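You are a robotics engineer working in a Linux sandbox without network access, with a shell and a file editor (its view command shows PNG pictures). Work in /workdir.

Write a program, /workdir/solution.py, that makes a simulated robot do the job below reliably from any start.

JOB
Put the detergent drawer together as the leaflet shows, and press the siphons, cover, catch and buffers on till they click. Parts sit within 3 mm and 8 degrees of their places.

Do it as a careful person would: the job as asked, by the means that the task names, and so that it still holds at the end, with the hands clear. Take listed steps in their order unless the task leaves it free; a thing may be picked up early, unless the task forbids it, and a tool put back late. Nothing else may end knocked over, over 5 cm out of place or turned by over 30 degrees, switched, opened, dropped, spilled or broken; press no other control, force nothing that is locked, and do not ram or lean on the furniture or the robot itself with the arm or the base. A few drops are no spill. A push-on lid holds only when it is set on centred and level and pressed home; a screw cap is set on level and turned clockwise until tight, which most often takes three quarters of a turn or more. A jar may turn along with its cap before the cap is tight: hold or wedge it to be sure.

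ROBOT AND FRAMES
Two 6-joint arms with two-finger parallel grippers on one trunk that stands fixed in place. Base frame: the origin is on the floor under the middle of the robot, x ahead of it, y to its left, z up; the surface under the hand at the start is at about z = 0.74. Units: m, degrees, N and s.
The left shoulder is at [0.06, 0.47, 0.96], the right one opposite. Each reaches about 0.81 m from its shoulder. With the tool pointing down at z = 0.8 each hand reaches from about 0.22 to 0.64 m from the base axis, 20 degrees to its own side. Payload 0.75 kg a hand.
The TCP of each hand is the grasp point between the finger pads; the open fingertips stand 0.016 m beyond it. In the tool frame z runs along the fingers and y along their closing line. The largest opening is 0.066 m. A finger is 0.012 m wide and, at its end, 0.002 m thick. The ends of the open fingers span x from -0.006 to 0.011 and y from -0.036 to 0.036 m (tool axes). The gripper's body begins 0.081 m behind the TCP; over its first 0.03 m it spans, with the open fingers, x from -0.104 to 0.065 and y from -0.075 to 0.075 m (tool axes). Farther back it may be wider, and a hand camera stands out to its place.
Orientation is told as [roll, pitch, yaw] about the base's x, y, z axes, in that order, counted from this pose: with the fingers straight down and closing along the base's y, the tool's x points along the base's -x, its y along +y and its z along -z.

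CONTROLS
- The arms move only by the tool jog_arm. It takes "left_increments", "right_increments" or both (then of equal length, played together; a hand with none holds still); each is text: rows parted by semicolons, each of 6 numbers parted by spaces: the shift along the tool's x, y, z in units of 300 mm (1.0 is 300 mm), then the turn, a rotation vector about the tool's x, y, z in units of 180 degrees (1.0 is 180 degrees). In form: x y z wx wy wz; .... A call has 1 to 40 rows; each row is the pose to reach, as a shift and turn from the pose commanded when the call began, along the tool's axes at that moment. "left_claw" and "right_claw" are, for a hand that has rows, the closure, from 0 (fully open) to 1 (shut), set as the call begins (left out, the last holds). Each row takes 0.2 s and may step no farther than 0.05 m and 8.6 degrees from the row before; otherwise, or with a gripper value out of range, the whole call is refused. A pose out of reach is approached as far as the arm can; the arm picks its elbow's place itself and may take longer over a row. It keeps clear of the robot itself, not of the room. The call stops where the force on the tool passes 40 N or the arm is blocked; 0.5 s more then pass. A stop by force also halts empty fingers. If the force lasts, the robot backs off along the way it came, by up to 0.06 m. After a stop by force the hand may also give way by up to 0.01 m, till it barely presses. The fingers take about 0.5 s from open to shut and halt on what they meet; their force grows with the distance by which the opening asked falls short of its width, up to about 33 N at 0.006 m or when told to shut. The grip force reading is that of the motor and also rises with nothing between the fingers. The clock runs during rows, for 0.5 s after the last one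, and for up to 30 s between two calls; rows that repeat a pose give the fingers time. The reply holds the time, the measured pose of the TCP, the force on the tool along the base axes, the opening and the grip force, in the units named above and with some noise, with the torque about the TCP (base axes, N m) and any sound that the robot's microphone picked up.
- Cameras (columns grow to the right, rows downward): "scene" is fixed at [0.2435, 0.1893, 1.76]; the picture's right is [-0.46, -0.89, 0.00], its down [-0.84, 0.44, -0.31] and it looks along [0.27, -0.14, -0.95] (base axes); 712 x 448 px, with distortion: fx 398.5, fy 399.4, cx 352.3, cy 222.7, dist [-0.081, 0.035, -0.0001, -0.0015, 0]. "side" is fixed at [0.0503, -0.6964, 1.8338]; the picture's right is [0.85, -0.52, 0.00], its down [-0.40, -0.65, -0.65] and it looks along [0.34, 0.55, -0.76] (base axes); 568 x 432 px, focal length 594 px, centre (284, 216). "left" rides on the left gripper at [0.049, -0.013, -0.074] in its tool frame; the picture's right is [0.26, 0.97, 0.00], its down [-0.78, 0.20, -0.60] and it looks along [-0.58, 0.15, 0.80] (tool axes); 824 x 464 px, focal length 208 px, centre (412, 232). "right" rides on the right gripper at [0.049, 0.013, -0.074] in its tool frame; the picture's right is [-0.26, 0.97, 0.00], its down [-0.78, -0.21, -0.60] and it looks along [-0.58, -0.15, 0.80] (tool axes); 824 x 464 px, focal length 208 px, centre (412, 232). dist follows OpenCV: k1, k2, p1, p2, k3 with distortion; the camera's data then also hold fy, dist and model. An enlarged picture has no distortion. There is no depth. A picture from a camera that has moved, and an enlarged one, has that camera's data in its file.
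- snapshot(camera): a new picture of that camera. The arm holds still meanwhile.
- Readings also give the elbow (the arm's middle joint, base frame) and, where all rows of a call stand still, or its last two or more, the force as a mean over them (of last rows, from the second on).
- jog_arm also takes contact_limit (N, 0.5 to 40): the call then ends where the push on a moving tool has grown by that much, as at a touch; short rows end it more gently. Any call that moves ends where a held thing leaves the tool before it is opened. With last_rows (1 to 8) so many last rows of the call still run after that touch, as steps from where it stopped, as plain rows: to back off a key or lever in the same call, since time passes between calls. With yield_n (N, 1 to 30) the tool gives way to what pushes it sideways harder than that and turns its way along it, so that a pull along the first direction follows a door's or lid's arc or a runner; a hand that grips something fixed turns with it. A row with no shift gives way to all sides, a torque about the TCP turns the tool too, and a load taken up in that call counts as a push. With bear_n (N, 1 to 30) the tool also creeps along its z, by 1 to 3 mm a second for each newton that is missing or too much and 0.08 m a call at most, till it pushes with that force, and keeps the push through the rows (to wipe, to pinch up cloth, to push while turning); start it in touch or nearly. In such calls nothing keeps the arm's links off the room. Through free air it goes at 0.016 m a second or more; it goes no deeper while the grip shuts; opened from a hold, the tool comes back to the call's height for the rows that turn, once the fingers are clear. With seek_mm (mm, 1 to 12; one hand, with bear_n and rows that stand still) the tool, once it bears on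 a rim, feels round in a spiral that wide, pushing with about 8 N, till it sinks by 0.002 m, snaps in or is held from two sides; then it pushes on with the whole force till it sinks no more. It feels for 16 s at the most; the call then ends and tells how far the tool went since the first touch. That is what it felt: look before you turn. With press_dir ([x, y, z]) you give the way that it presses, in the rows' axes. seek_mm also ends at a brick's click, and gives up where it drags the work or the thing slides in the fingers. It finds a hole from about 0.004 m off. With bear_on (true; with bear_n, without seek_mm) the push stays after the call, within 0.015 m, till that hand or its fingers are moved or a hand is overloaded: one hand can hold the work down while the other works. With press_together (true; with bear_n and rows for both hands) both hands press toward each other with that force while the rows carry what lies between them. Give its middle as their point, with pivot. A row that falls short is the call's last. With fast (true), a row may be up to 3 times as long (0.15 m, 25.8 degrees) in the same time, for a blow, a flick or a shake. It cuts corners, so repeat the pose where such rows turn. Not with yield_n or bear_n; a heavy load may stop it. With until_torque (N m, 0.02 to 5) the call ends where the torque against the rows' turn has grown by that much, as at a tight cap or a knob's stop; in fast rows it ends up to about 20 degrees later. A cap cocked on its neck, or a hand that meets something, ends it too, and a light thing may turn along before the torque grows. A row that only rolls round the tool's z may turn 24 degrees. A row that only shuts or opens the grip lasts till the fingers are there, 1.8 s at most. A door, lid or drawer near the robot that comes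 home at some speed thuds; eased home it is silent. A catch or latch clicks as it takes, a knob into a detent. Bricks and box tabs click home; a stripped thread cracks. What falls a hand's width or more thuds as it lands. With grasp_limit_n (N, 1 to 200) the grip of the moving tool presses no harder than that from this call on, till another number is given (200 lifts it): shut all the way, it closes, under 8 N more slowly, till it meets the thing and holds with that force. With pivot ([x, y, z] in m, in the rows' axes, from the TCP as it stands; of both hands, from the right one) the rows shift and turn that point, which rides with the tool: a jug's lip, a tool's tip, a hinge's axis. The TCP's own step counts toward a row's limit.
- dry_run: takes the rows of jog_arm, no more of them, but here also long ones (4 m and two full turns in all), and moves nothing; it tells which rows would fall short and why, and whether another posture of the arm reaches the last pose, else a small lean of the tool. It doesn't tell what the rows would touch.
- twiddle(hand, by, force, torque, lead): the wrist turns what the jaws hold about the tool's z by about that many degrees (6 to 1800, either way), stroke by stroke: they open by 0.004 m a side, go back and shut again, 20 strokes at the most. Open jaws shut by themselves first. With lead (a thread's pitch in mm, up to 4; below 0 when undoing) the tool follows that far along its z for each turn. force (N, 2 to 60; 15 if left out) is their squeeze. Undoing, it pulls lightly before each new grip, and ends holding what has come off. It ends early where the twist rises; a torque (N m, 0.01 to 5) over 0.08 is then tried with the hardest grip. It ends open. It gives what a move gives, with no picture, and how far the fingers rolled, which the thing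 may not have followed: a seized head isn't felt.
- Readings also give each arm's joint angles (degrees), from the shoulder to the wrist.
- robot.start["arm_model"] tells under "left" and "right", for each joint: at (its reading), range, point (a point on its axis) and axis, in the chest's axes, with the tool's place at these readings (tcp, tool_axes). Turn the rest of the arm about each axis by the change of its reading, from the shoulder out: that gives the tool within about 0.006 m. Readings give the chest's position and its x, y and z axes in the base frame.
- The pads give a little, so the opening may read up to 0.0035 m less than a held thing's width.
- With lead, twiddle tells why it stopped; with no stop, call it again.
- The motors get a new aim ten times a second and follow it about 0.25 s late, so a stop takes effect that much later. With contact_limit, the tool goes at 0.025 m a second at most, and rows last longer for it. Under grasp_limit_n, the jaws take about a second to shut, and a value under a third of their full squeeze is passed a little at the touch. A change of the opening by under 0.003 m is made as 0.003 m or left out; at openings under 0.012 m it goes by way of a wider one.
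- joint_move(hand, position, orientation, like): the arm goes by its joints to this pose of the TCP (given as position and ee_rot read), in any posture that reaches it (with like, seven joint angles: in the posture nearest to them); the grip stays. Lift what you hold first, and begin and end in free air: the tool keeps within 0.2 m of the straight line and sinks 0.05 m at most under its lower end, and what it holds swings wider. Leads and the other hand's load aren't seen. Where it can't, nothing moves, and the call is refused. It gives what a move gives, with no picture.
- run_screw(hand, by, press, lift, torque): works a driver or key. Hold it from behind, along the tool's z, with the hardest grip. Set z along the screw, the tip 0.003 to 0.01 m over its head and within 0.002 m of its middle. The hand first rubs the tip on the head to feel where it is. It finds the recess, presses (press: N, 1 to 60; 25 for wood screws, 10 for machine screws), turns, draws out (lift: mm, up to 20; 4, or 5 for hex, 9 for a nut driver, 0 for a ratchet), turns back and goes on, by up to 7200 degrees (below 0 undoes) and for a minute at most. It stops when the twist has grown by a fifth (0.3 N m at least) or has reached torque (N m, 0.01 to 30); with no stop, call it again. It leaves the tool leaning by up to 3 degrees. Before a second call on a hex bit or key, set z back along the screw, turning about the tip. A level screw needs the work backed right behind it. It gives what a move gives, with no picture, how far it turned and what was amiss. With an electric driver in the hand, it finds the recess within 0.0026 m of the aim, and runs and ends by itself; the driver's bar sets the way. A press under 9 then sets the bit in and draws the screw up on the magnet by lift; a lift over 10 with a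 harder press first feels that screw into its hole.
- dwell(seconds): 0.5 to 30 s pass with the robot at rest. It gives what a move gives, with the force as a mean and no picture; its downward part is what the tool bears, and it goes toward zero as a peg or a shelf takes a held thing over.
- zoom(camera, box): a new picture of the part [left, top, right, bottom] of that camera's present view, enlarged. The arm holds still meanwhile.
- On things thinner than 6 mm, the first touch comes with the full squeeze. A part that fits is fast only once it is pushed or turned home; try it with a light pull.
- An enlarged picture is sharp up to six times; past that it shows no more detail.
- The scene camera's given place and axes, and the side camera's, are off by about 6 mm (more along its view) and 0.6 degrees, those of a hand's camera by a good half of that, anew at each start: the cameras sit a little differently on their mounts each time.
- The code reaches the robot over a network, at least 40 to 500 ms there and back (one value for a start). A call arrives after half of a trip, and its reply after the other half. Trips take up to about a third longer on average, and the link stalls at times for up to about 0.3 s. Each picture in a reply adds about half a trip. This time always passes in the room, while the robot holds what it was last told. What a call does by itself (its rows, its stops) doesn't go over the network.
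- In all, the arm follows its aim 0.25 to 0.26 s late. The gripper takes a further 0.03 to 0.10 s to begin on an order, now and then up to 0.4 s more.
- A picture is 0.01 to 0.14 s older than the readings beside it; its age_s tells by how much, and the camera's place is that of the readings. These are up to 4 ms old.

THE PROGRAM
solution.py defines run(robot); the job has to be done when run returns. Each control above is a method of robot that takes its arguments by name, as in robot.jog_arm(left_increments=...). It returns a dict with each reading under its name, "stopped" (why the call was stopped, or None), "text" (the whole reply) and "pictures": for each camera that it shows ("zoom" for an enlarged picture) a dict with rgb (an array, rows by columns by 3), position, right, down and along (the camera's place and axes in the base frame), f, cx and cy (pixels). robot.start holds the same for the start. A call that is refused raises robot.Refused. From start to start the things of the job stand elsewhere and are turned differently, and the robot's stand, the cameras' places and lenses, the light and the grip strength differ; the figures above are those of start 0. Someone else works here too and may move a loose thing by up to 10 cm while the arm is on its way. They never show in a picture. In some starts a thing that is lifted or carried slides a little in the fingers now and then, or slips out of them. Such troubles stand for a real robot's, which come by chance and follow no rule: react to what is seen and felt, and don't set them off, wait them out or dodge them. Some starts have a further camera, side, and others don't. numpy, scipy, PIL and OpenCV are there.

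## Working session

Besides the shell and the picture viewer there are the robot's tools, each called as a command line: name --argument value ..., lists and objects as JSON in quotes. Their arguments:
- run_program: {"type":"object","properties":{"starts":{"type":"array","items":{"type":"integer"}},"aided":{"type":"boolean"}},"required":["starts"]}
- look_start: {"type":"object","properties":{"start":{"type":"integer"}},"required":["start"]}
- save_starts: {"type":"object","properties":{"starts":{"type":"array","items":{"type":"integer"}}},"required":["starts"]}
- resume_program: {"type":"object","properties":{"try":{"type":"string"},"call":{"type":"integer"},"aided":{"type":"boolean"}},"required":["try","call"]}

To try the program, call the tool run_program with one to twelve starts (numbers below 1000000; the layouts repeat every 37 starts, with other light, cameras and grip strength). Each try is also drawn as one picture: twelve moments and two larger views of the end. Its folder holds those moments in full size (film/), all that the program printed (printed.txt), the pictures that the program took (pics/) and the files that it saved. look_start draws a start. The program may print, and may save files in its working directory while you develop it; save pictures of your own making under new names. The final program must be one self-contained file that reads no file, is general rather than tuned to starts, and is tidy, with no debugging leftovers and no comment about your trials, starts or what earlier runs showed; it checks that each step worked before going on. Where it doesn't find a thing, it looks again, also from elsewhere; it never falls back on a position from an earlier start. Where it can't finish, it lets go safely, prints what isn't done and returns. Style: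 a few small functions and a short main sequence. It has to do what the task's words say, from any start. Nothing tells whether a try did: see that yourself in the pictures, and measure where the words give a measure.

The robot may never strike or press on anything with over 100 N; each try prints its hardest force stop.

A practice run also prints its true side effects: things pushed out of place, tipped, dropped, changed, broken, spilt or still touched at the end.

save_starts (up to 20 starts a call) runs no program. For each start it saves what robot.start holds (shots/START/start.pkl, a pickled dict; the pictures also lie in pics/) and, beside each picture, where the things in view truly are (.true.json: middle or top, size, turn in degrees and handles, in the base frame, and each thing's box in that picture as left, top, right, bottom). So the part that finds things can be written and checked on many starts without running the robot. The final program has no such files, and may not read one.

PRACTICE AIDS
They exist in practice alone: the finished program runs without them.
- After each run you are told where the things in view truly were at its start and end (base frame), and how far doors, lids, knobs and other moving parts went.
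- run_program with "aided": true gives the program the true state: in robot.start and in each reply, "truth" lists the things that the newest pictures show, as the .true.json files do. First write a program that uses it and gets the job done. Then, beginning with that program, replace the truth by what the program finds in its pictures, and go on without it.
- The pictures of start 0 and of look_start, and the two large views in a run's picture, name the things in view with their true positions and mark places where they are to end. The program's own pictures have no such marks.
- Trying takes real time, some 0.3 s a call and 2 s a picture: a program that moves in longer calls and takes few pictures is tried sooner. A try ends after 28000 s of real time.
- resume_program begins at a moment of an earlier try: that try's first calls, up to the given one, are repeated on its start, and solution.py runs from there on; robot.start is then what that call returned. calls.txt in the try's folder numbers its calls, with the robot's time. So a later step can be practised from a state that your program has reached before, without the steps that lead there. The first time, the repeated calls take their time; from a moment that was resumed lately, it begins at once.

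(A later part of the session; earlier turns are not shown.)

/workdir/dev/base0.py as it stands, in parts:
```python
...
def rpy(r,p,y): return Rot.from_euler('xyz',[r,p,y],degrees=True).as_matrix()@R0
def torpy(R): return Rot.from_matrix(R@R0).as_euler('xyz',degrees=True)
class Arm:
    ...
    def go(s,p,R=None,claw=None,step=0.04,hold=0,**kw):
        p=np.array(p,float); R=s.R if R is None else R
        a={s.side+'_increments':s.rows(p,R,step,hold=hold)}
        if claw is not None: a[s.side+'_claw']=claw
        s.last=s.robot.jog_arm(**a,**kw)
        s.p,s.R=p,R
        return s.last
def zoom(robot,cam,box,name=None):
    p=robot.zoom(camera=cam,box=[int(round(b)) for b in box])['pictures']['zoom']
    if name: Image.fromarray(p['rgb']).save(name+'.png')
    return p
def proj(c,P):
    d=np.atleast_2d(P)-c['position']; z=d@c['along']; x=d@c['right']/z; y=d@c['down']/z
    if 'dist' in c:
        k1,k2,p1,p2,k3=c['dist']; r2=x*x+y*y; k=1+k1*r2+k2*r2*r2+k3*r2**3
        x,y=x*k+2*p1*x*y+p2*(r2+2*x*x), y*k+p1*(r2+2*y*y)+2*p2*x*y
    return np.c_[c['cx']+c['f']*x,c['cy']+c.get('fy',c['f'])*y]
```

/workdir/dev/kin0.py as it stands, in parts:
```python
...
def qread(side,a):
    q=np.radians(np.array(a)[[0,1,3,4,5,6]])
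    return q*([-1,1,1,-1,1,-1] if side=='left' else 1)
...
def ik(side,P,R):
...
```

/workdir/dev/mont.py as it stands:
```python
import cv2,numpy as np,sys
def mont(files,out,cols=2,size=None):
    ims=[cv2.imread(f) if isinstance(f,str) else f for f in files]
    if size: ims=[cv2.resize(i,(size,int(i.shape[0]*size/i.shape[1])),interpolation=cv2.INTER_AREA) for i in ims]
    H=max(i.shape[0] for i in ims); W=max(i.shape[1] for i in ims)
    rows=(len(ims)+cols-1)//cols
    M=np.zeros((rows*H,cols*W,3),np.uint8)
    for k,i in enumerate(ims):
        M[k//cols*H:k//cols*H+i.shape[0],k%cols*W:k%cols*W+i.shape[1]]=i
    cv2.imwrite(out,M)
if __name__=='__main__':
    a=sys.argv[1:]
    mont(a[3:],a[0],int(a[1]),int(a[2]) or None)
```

View /workdir/v/a.png

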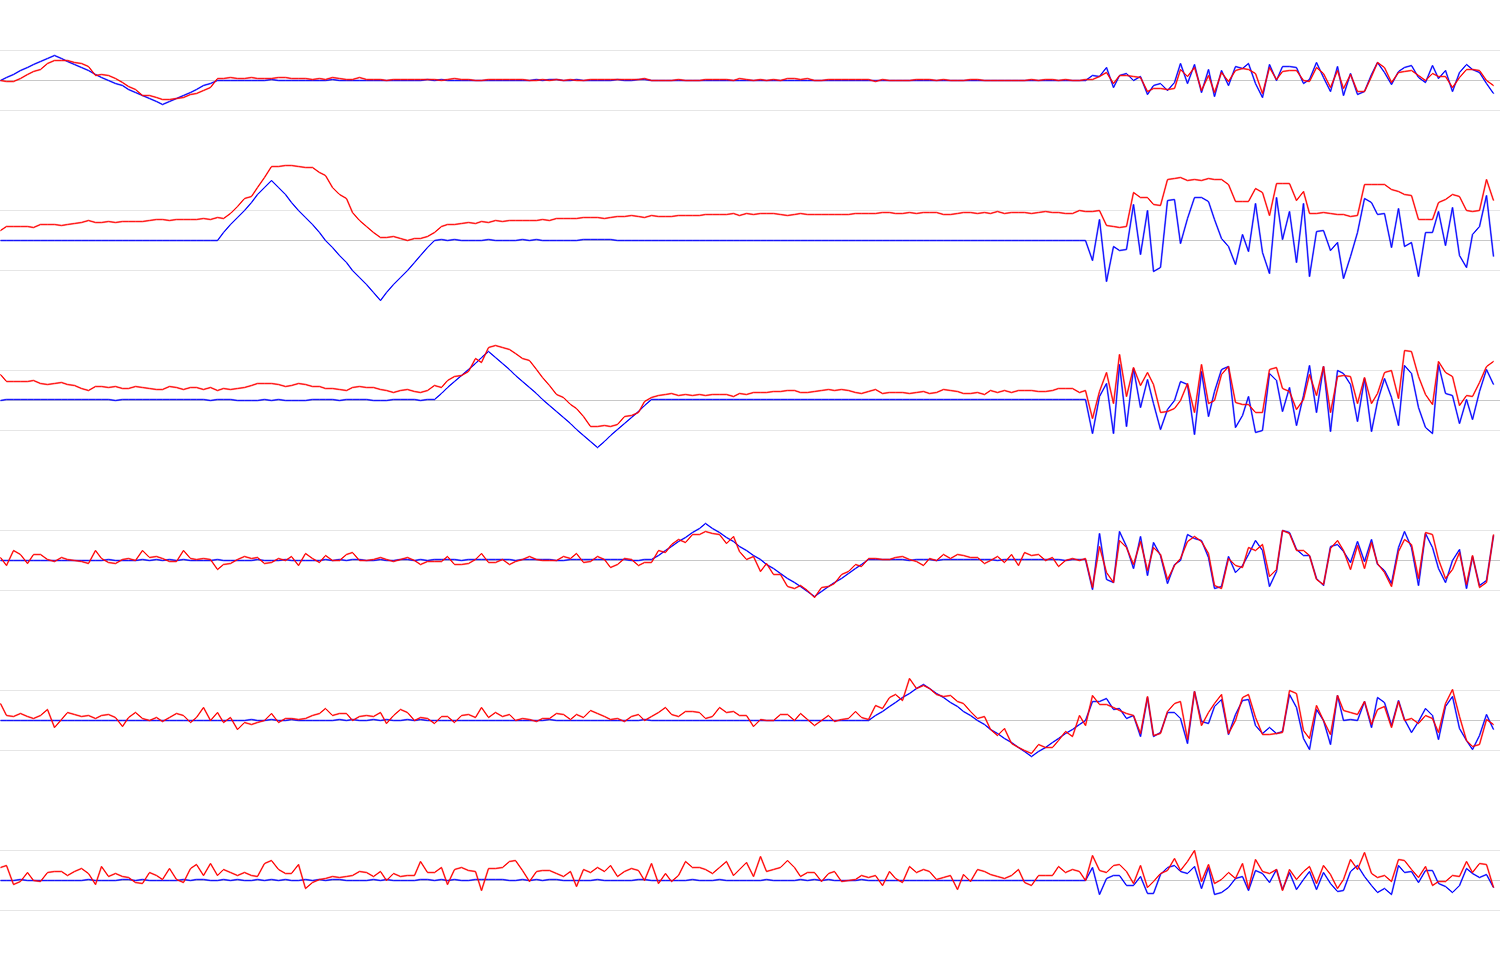

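```bash
cd /workdir && cat > dev/t3.py <<'E'
exec(open('dev/base0.py').read()); exec(open('dev/kin0.py').read())
np.set_printoptions(precision=2,suppress=True,linewidth=200)
import sys
for f in ('010','012'):
    L=pickle.load(open(f'runs/{f}_start1/out.pkl','rb'))
    Q=np.array([ik('right',np.array(e['r']['right_position']),rpy(*e['r']['right_ee_rot'])) for e in L]); C=np.array([ik('right',*e['cmd']) for e in L])
    J=np.array([qread('right',e['r']['right_joint angles']) for e in L])
    print(np.degrees(Q-J).mean(0),np.degrees(Q-J).std(0))
    for k in range(40,56): print(k,np.degrees(J[k]-C[k]),np.degrees(Q[k]-C[k]),(np.array(L[k]['r']['right_position'])-L[k]['cmd'][0])*1000)
E
python3 dev/t3.py
```

```text
[ 0.01 -0.09  0.13 -0.   -0.08  0.05] [0.03 0.04 0.06 0.05 0.06 0.07]
40 [0.16 0.45 0.41 0.09 0.12 0.25] [0.1  0.36 0.52 0.11 0.02 0.15] [-3.59 -2.13 -6.04]
41 [0.16 0.7  0.41 0.09 0.12 0.25] [0.12 0.66 0.43 0.09 0.16 0.28] [-4.07 -2.54 -8.44]
42 [0.16 0.95 0.41 0.09 0.42 0.25] [0.09 0.83 0.52 0.12 0.44 0.24] [ -5.23  -4.04 -10.74]
43 [0.16 1.2  0.31 0.09 0.42 0.25] [0.09 1.05 0.59 0.11 0.32 0.24] [ -5.49  -4.34 -12.95]
44 [ 0.06  1.45  0.31 -0.01  0.22  0.15] [ 0.11  1.4   0.4  -0.02  0.2   0.24] [ -4.85  -3.92 -15.15]
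45 [ 0.06  1.7   0.31 -0.01  0.32  0.15] [ 0.11  1.62  0.42 -0.01  0.31  0.24] [ -5.5   -4.6  -17.36]
46 [ 0.06  1.95  0.31  0.29  0.42 -0.05] [0.08 1.82 0.51 0.27 0.26 0.02] [ -6.34  -4.88 -19.67]
47 [ 0.06  2.2   0.31 -0.21  0.22  0.25] [ 0.07  2.05  0.41 -0.15  0.2   0.3 ] [ -5.27  -5.34 -21.19]
48 [ 0.06  2.25  0.31 -0.21  0.22  0.25] [ 0.12  2.18  0.32 -0.17  0.21  0.35] [ -5.3  -4.9 -22. ]
49 [ 0.06  2.2   0.31 -0.11  0.32  0.25] [ 0.08  2.15  0.41 -0.18  0.2   0.32] [ -5.32  -5.35 -22.22]
50 [ 0.06  2.45  0.21 -0.11  0.42  0.25] [ 0.06  2.3   0.4  -0.17  0.31  0.29] [ -5.53  -5.89 -23.64]
51 [ 0.06  2.3   0.21 -0.41  0.42  0.45] [ 0.09  2.27  0.27 -0.46  0.43  0.51] [ -4.84  -5.83 -22.76]
52 [ 0.06  2.25  0.21 -0.51  0.32  0.45] [ 0.1   2.17  0.25 -0.5   0.31  0.55] [ -4.24  -5.16 -21.68]
53 [ 0.06  2.1   0.21 -0.11  0.02  0.25] [ 0.09  1.95  0.36 -0.04 -0.15  0.32] [ -4.03  -3.38 -19.9 ]
54 [ 0.06  2.15  0.21 -0.01  0.02  0.25] [ 0.09  2.14  0.21 -0.04  0.06  0.31] [ -4.12  -3.49 -21.03]
55 [ 0.06  2.2   0.01 -0.01  0.42  0.25] [ 0.08  2.12  0.15 -0.03  0.38  0.3 ] [ -4.5   -4.   -20.86]
[ 0.01 -0.1   0.13 -0.01 -0.08  0.05] [0.04 0.04 0.05 0.05 0.06 0.06]
40 [ 0.06  0.55  0.41 -0.11  0.32  0.55] [ 0.06  0.46  0.55 -0.1   0.2   0.64] [-3.59 -3.53 -7.24]
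41 [0.06 0.8  0.41 0.09 0.02 0.25] [ 0.08  0.71  0.53  0.06 -0.09  0.36] [-3.67 -2.74 -9.24]
42 [ 0.06  1.05  0.41 -0.01  0.02  0.05] [ 0.07  1.    0.44 -0.01  0.06  0.21] [ -3.93  -3.34 -11.54]
43 [0.06 1.3  0.41 0.09 0.02 0.15] [0.05 1.23 0.47 0.11 0.05 0.2 ] [ -4.39  -3.74 -13.85]
44 [ 0.06  1.55  0.41 -0.21  0.12  0.45] [ 0.05  1.45  0.53 -0.19  0.03  0.5 ] [ -4.35  -4.82 -16.15]
45 [ 0.06  1.8   0.41  0.19  0.22 -0.25] [ 0.04  1.67  0.52  0.22  0.05 -0.27] [ -5.4   -4.5  -18.16]
46 [ 0.06  2.05  0.31 -0.01  0.22 -0.05] [ 0.03  1.91  0.44  0.06  0.14 -0.08] [ -5.24  -5.08 -20.07]
47 [ 0.06  2.1   0.31 -0.01  0.32 -0.05] [ 0.04  1.99  0.45 -0.08  0.22  0.02] [ -5.27  -5.54 -20.89]
48 [0.06 2.25 0.31 0.09 0.42 0.05] [0.02 2.14 0.38 0.14 0.37 0.05] [ -5.8  -5.6 -22.1]
49 [ 0.06  2.1   0.31  0.09  0.22 -0.05] [ 0.07  2.    0.39 -0.02  0.16  0.1 ] [ -5.12  -4.75 -20.72]
50 [ 0.06  2.05  0.31 -0.01  0.22 -0.05] [ 0.06  2.02  0.36 -0.03  0.22  0.1 ] [ -5.03  -4.79 -20.84]
51 [0.06 2.2  0.21 0.19 0.22 0.05] [0.02 2.12 0.31 0.18 0.22 0.11] [ -5.04  -4.53 -21.46]
52 [0.06 2.05 0.21 0.19 0.12 0.15] [ 0.    1.9   0.41  0.25 -0.03  0.14] [ -4.54  -3.96 -19.88]
53 [ 0.06  2.    0.21 -0.01  0.22  0.15] [ 0.08  1.89  0.46 -0.02  0.11  0.3 ] [ -4.93  -4.38 -20.1 ]
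54 [ 0.06  2.05  0.21 -0.01  0.22  0.15] [ 0.03  1.96  0.41 -0.02  0.13  0.24] [ -4.52  -4.59 -20.53]
55 [ 0.06  2.1   0.21 -0.01  0.32  0.05] [0.02 2.01 0.41 0.01 0.13 0.12] [ -4.5   -4.6  -21.06]
```

```bash
cd /workdir && cat > dev/e3.py <<'E'
def tilt(az,t,yaw):
    a=np.radians(az); return Rot.from_rotvec(np.radians(t)*np.array([np.sin(a),-np.cos(a),0])).as_matrix()@rpy(0,0,yaw)
MOUNT={'right':(np.array([0.049,0.013,-0.074]),np.array([[-0.26,0.97,0],[-0.78,-0.21,-0.6],[-0.58,-0.15,0.8]])),'left':(np.array([0.049,-0.013,-0.074]),np.array([[0.26,0.97,0],[-0.78,0.2,-0.6],[-0.58,0.15,0.8]]))}
def run(robot):
    out={}
    def at(s,P,Q):
        return robot.joint_move(hand=s,position=list(map(float,P)),orientation=torpy(Q).tolist())
    def shot(s,name,targets,w):
        c=robot.snapshot(camera=s)['pictures'][s]; out[name]=c
        for i,t in enumerate(targets):
            u,v=proj(c,np.array(t))[0]; h=w*464/824
            u=np.clip(u,w/2,824-w/2); v=np.clip(v,h/2,464-h/2)
            out[f'{name}_{i}']=zoom(robot,s,[u-w/2,v-h/2,u+w/2,v+h/2],f'{name}_{i}')
    at('left',[0.25,0.55,1.05],rpy(0,0,0))
    D=lambda X,Y,Z:[0.55+Y/1000,-0.08-X/1000,0.743+Z/1000]
    s='right'
    at(s,[0.45,-0.2,0.95],tilt(35,20,35))
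    at(s,D(90,0,100),tilt(35,10,90)); shot(s,'a',[D(85,0,30),D(40,45,30),D(40,-45,30),D(-40,0,10)],330)
    at(s,D(40,-30,90),tilt(35,15,0)); shot(s,'b',[D(85,0,30),D(20,60,30),D(-50,30,10),D(100,50,30)],300)
    at(s,D(-50,-10,100),tilt(45,25,90)); shot(s,'c',[D(-110,23,30),D(-110,-23,30),D(-62,0,20),D(-20,65,30)],270)
    at(s,D(150,-60,130),tilt(35,10,90))
    at(s,D(180,-110,60),tilt(70,60,70)); shot(s,'d',[D(130,0,30),D(130,-50,20)],270)
    at(s,D(150,-60,130),tilt(35,10,90))
    at(s,[0.3,-0.5,1.0],tilt(0,0,0))
    s='left'
    at(s,[0.45,0.1,0.95],tilt(-45,30,-45))
    at(s,D(-150,-20,110),tilt(-45,35,-90)); shot(s,'e',[D(-127,47,30),D(-127,-47,30),D(-62,0,20)],270)
    at(s,[0.5,0.166,0.87],tilt(-35,15,0)); shot(s,'f',[[0.55,0.14,0.77],[0.62,0.166,0.76]],300)
    at(s,[0.55,0.12,0.86],tilt(-35,25,80)); shot(s,'g',[[0.55,0.14,0.77],[0.61,0.166,0.76],[0.455,0.166,0.76],[0.652,0.301,0.77]],400)
    at(s,[0.55,0.3,0.95],tilt(-35,15,0))
    at(s,[0.6,0.39,0.85],tilt(-35,25,-50)); shot(s,'h',[[0.652,0.301,0.77]],560)
    at(s,[0.4,0.4,1.0],tilt(-35,15,0)); shot(s,'open',[],100)
    R=Arm(robot,s); R.go(R.p,claw=1); shot(s,'shut',[],100); out['shutz']=zoom(robot,s,[412-100,200,412+100,312],'shutz')
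    pickle.dump(out,open('out.pkl','wb'))
E
cat dev/base0.py dev/kin0.py dev/e3.py > solution.py
```

```text
(no output)
```

run_program --starts '[1]'

```text
start 1: the program ran to its end; ended at 49 s after 52 calls; force stops 0; side effects: none; picture: runs/013_start1/film.png
truly, at the start (base frame, m): long divider middle [0.529, 0.188, 0.768], turned 3.0 degrees; long divider middle [0.532, 0.14, 0.768], turned 3.0 degrees; liquid gate middle [0.675, -0.268, 0.776], turned -110.0 degrees; prewash baffle middle [0.72, -0.285, 0.776], turned -110.0 degrees; powder sieve middle [0.75, -0.383, 0.771], turned -96.0 degrees; drawer front middle [0.652, 0.301, 0.77], turned -97.0 degrees; blue siphon middle [0.526, -0.273, 0.76], turned -96.0 degrees; pink siphon middle [0.532, -0.314, 0.76], turned -59.0 degrees; softener cover middle [0.571, -0.405, 0.749], turned -76.0 degrees; rubber buffer middle [0.399, -0.246, 0.748], turned -63.0 degrees; rubber buffer middle [0.389, -0.316, 0.748], turned -121.0 degrees; release catch middle [0.478, -0.402, 0.749], turned -88.0 degrees; detergent drawer middle [0.55, -0.082, 0.773], turned -90.0 degrees; divider holder middle [0.531, 0.166, 0.748], turned -87.0 degrees; gate holder middle [0.697, -0.276, 0.748], turned -110.0 degrees
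truly, at the end (base frame, m): long divider middle [0.529, 0.188, 0.768], turned 3.0 degrees; long divider middle [0.532, 0.14, 0.768], turned 3.0 degrees; liquid gate middle [0.675, -0.268, 0.776], turned -110.0 degrees; prewash baffle middle [0.72, -0.285, 0.776], turned -110.0 degrees; powder sieve middle [0.75, -0.383, 0.771], turned -96.0 degrees; drawer front middle [0.652, 0.301, 0.77], turned -97.0 degrees; blue siphon middle [0.526, -0.273, 0.76], turned -96.0 degrees; pink siphon middle [0.532, -0.314, 0.76], turned -59.0 degrees; softener cover middle [0.571, -0.405, 0.749], turned -76.0 degrees; rubber buffer middle [0.399, -0.246, 0.748], turned -63.0 degrees; rubber buffer middle [0.389, -0.316, 0.748], turned -121.0 degrees; release catch middle [0.478, -0.402, 0.749], turned -88.0 degrees; divider holder middle [0.531, 0.166, 0.748], turned -87.0 degrees
```

```bash
cd /workdir/runs/013_start1 && python3 ../../dev/mont.py ../../v/a.png 2 0 a_0.png a_1.png b_1.png b_3.png c_0.png c_3.png d_0.png e_0.png && python3 ../../dev/mont.py ../../v/b.png 2 0 f_0.png g_0.png g_1.png h_0.png shutz.png $(ls pics/*left.png | tail -2)
```

```text
(no output)
```

View /workdir/v/a.png

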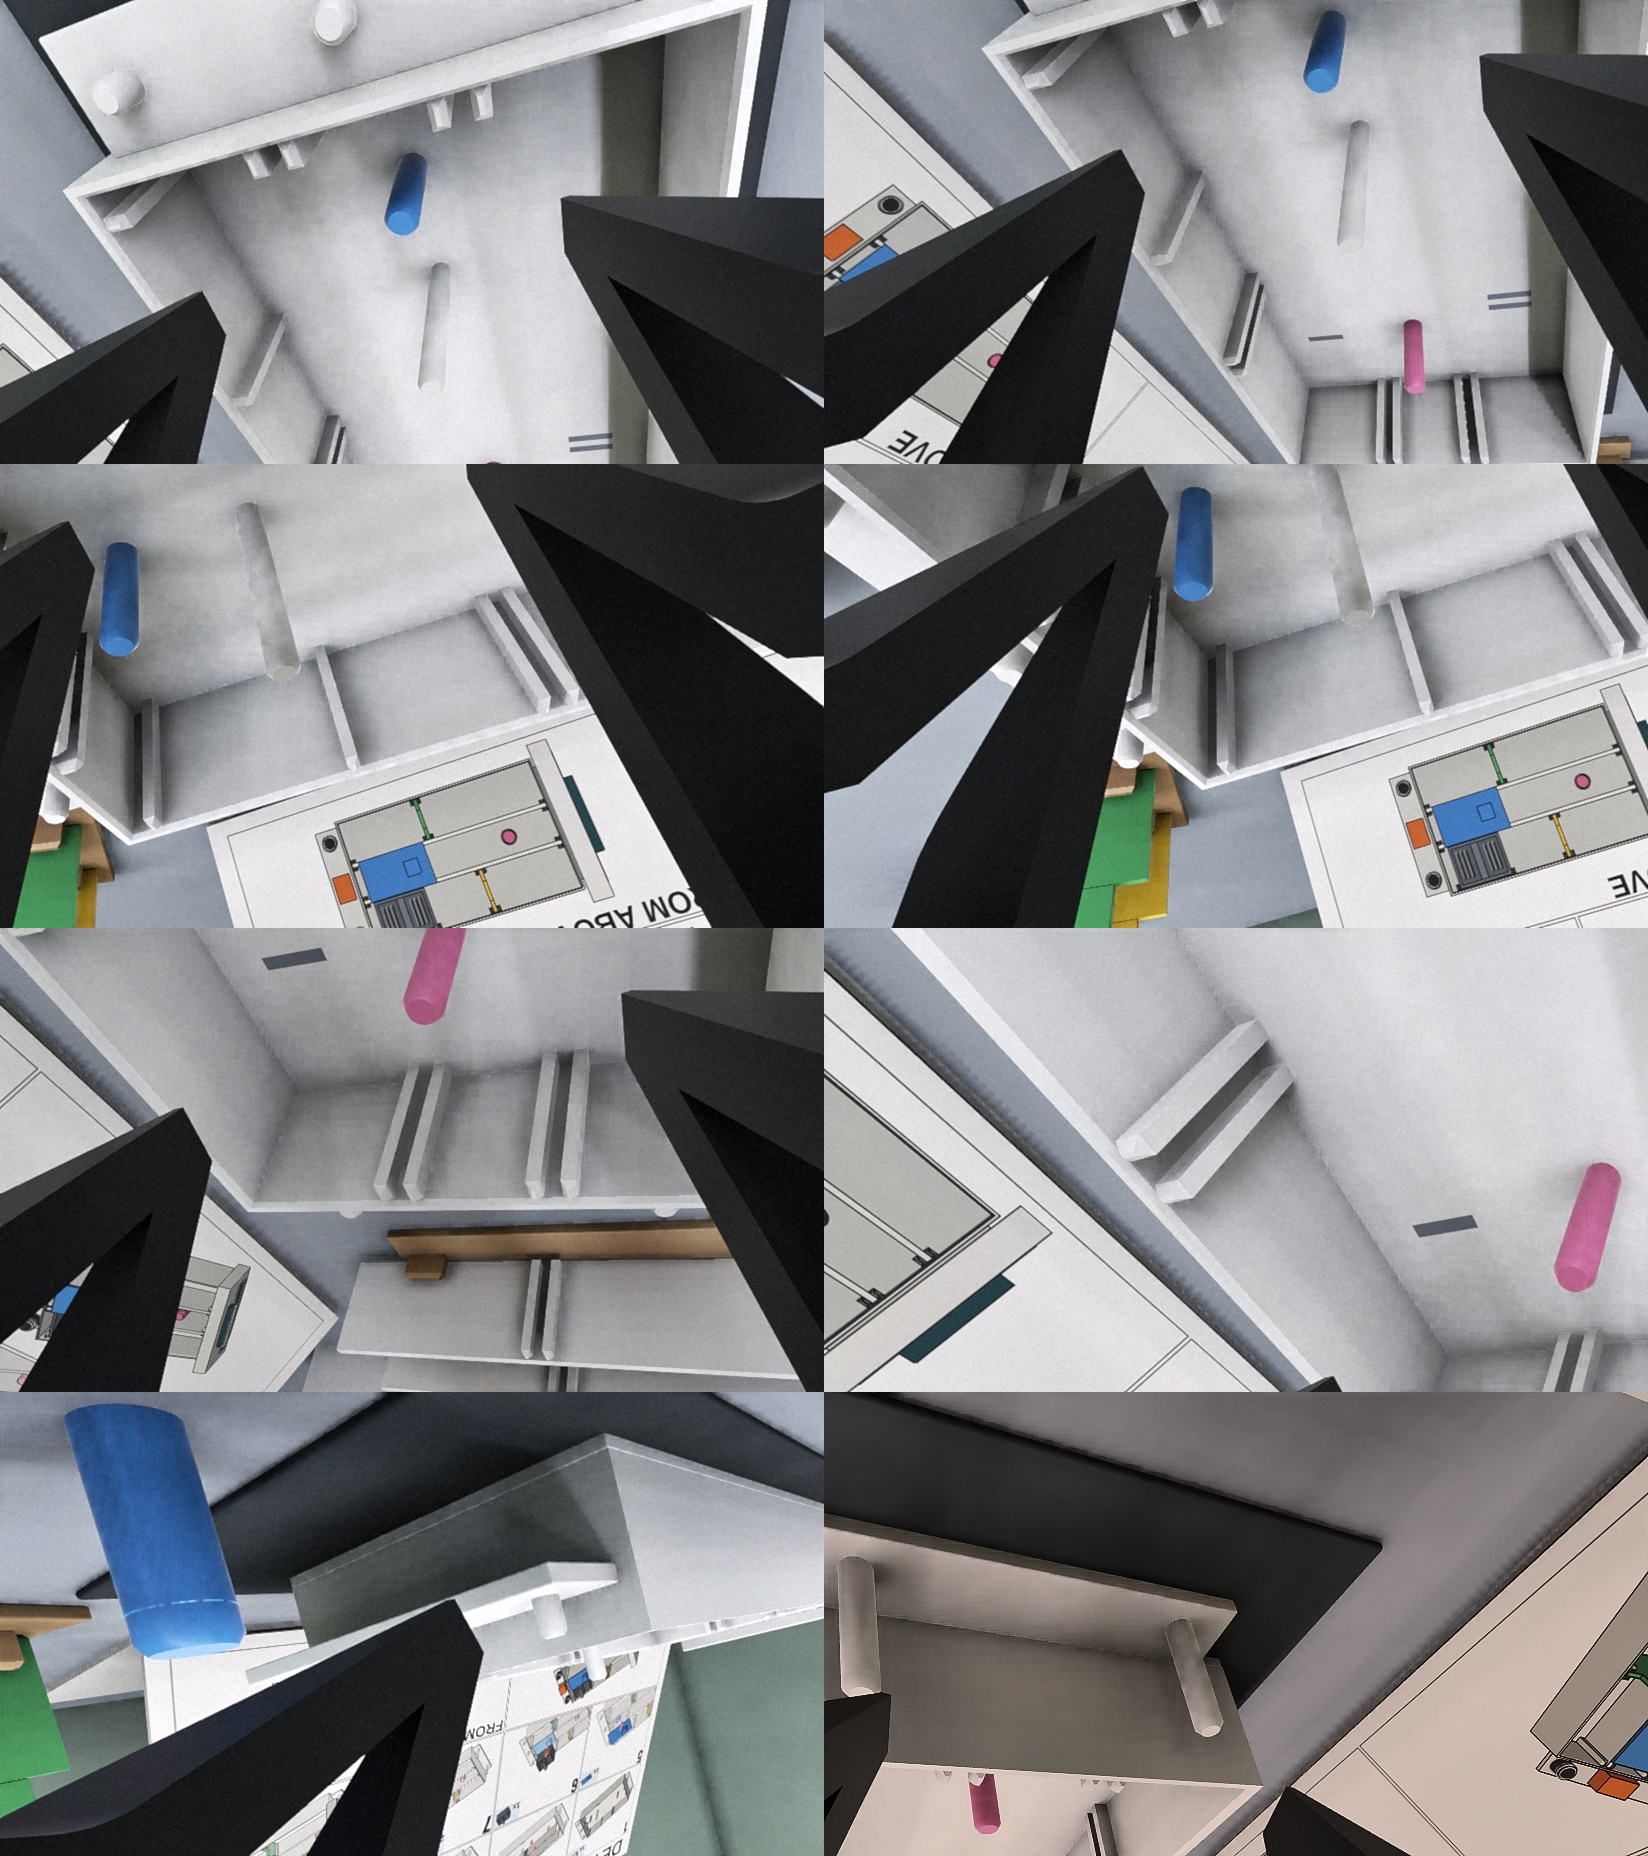

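View /workdir/v/b.png

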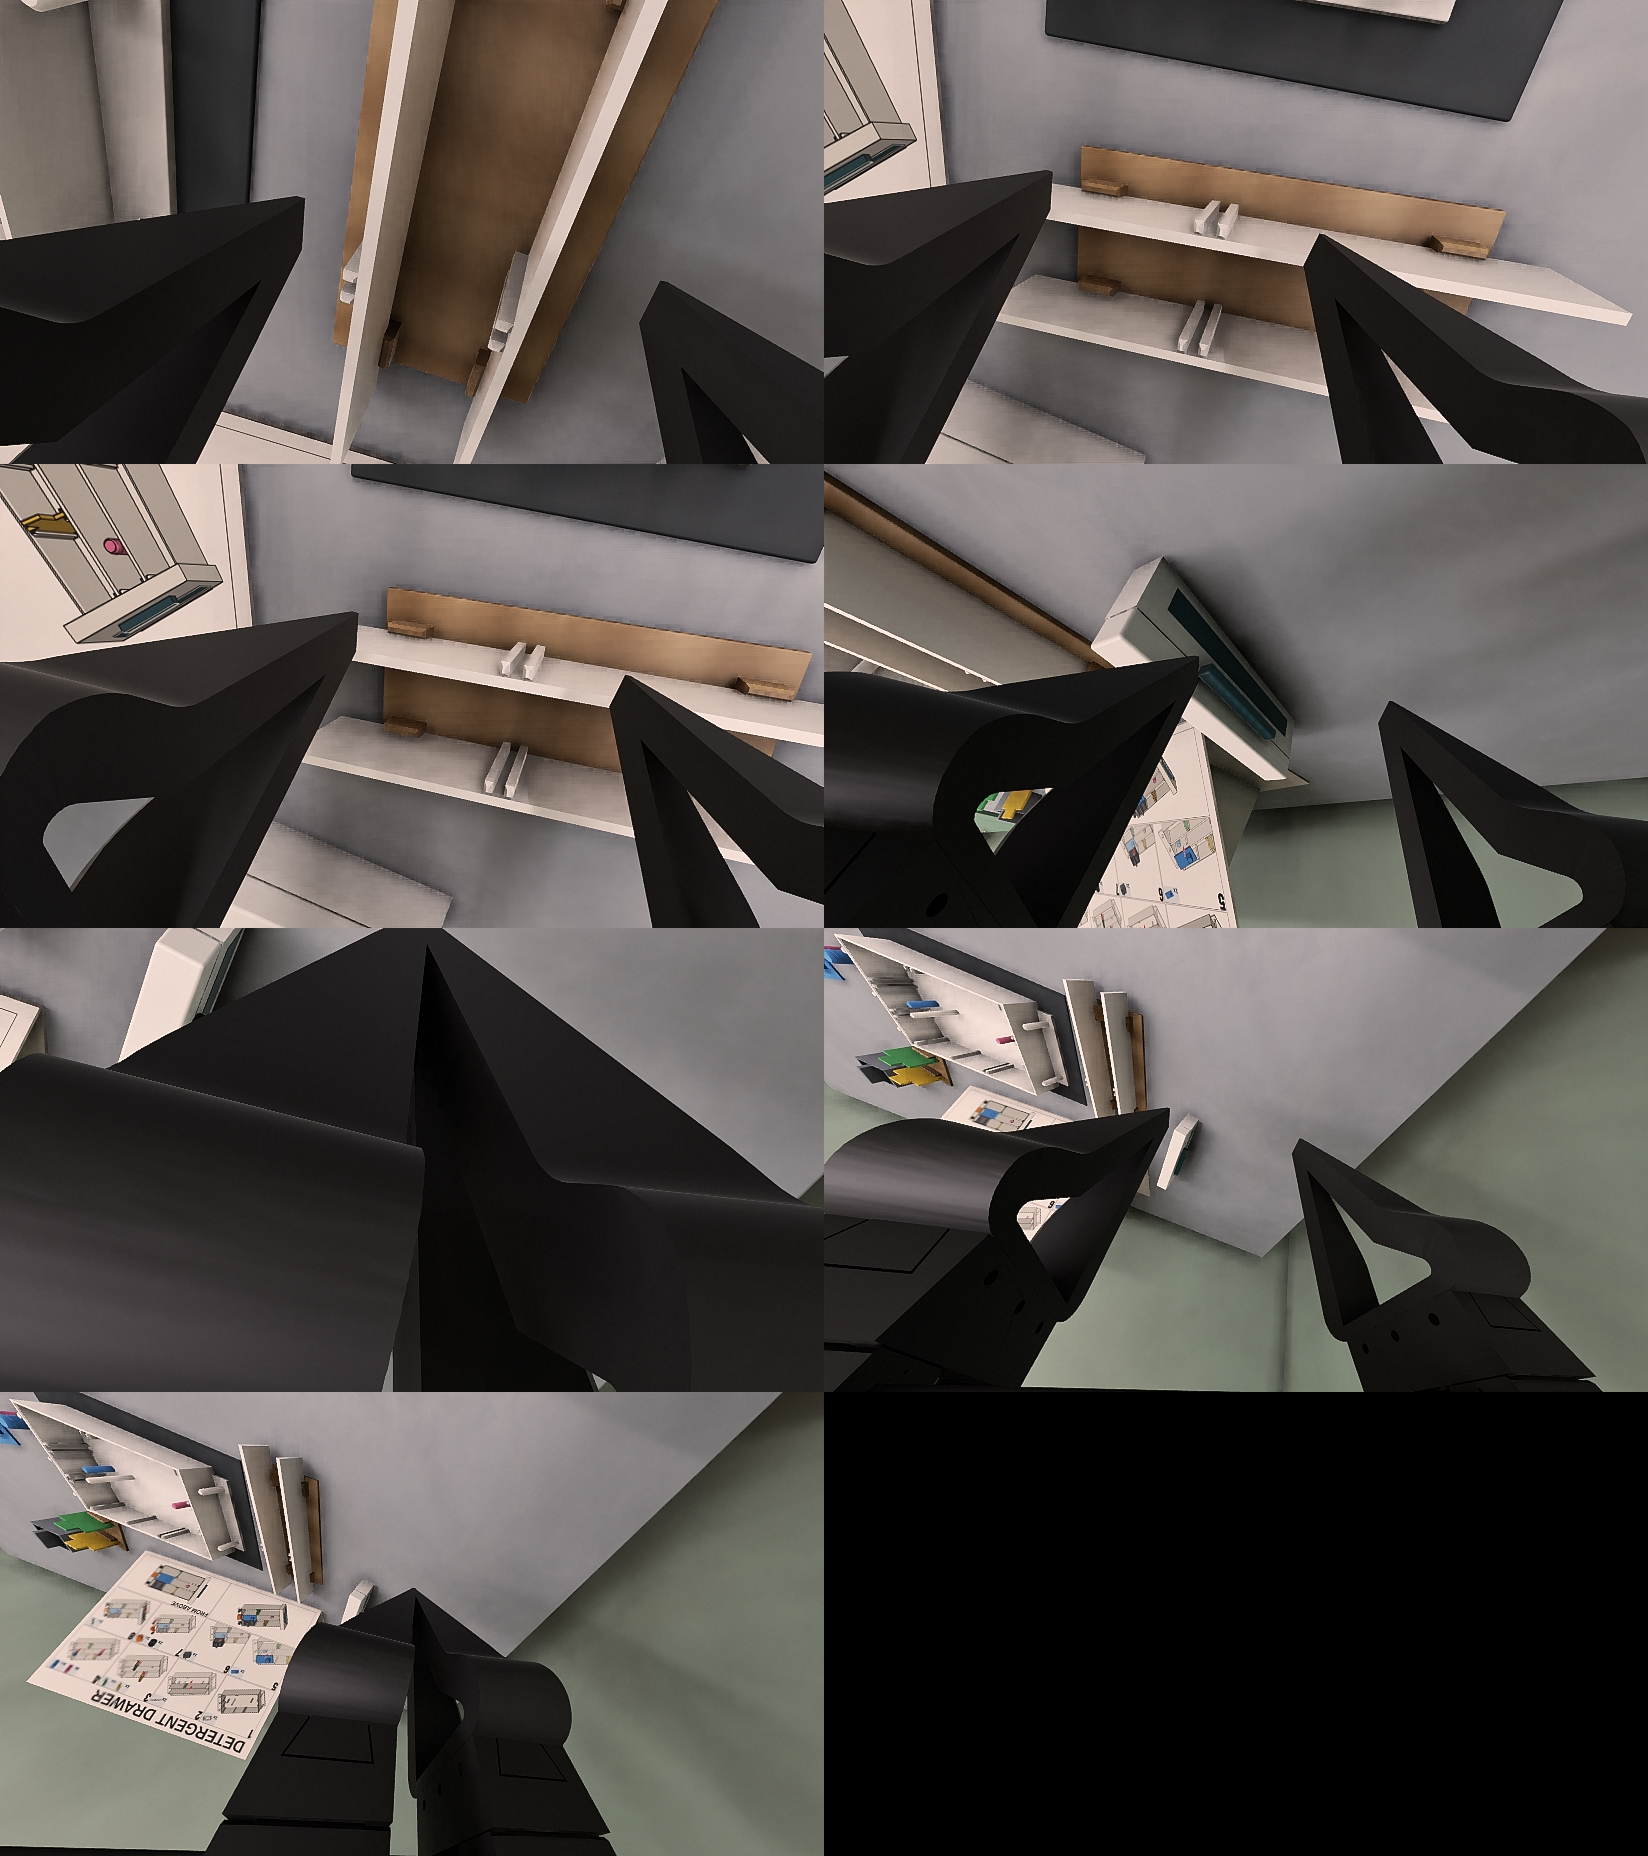

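```bash
cd /workdir && python3 - <<'E'
import pickle,numpy as np
np.set_printoptions(precision=4,suppress=True,linewidth=200)
o=pickle.load(open('runs/013_start1/out.pkl','rb'))
for k in ('a','a_0','a_1','shutz'):
    print(k,{a:(np.array(b) if a!='rgb' else b.shape) for a,b in o[k].items()})
s=pickle.load(open('shots/1/start.pkl','rb'))
print(s['arm_model']['right'])
E
```

```text
a {'position': array([ 0.5224, -0.2279,  0.9007]), 'right': array([-0.959 ,  0.2647, -0.1009]), 'down': array([0.1258, 0.7172, 0.6855]), 'along': array([ 0.2538,  0.6447, -0.7211]), 'f': array(208.4), 'cx': array(412.), 'cy': array(232.), 'age_s': array(0.038), 'rgb': (464, 824, 3)}
a_0 {'position': array([ 0.5228, -0.2276,  0.9005]), 'right': array([-0.9591,  0.2646, -0.1007]), 'down': array([0.126 , 0.7173, 0.6853]), 'along': array([ 0.2536,  0.6446, -0.7212]), 'f': array(519.9), 'cx': array(399.5), 'cy': array(376.7), 'age_s': array(0.02), 'rgb': (464, 824, 3)}
a_1 {'position': array([ 0.5229, -0.2276,  0.9005]), 'right': array([-0.9591,  0.2646, -0.1007]), 'down': array([0.126 , 0.7173, 0.6853]), 'along': array([ 0.2536,  0.6446, -0.7212]), 'f': array(519.9), 'cx': array(494.3), 'cy': array(234.5), 'age_s': array(0.035), 'rgb': (464, 824, 3)}
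shutz {'position': array([0.3392, 0.3979, 1.0577]), 'right': array([-0.2403,  0.9519, -0.1903]), 'down': array([0.651 , 0.3034, 0.6958]), 'along': array([ 0.7201,  0.0433, -0.6925]), 'f': array(858.6), 'cx': array(412.), 'cy': array(133.1), 'age_s': array(0.028), 'rgb': (464, 824, 3)}
{'at': [39.81, 5.05, 0.0, 97.74, 0.02, 78.04, 39.59], 'range': [[-175.0, 175.0], [-104.0, 70.0], [0.0, 0.0], [2.0, 178.0], [-175.0, 175.0], [-105.0, 126.0], [-175.0, 175.0]], 'point': [[0.06, -0.47, -0.048], [0.06, -0.47, 0.0], [0.06, -0.47, 0.0], [0.1258, -0.4151, 0.2936], [0.2757, -0.2903, 0.2493], [0.3506, -0.2278, 0.2272], [0.3494, -0.2288, 0.1224]], 'axis': [[0.0, 0.0, 1.0], [-0.6402, 0.7682, 0.0], [0.0, 0.0, 0.0], [-0.6402, 0.7682, 0.0], [0.7492, 0.6243, -0.2214], [-0.6401, 0.7683, 0.0004], [-0.0114, -0.009, -0.9999]], 'slides': [False, False, False, False, False, False, False], 'tcp': [0.3484, -0.2296, 0.0275], 'tool_axes': [[-0.9999, -0.0028, 0.0107], [-0.0029, 1.0, -0.009], [-0.0106, -0.009, -0.9999]]}
```

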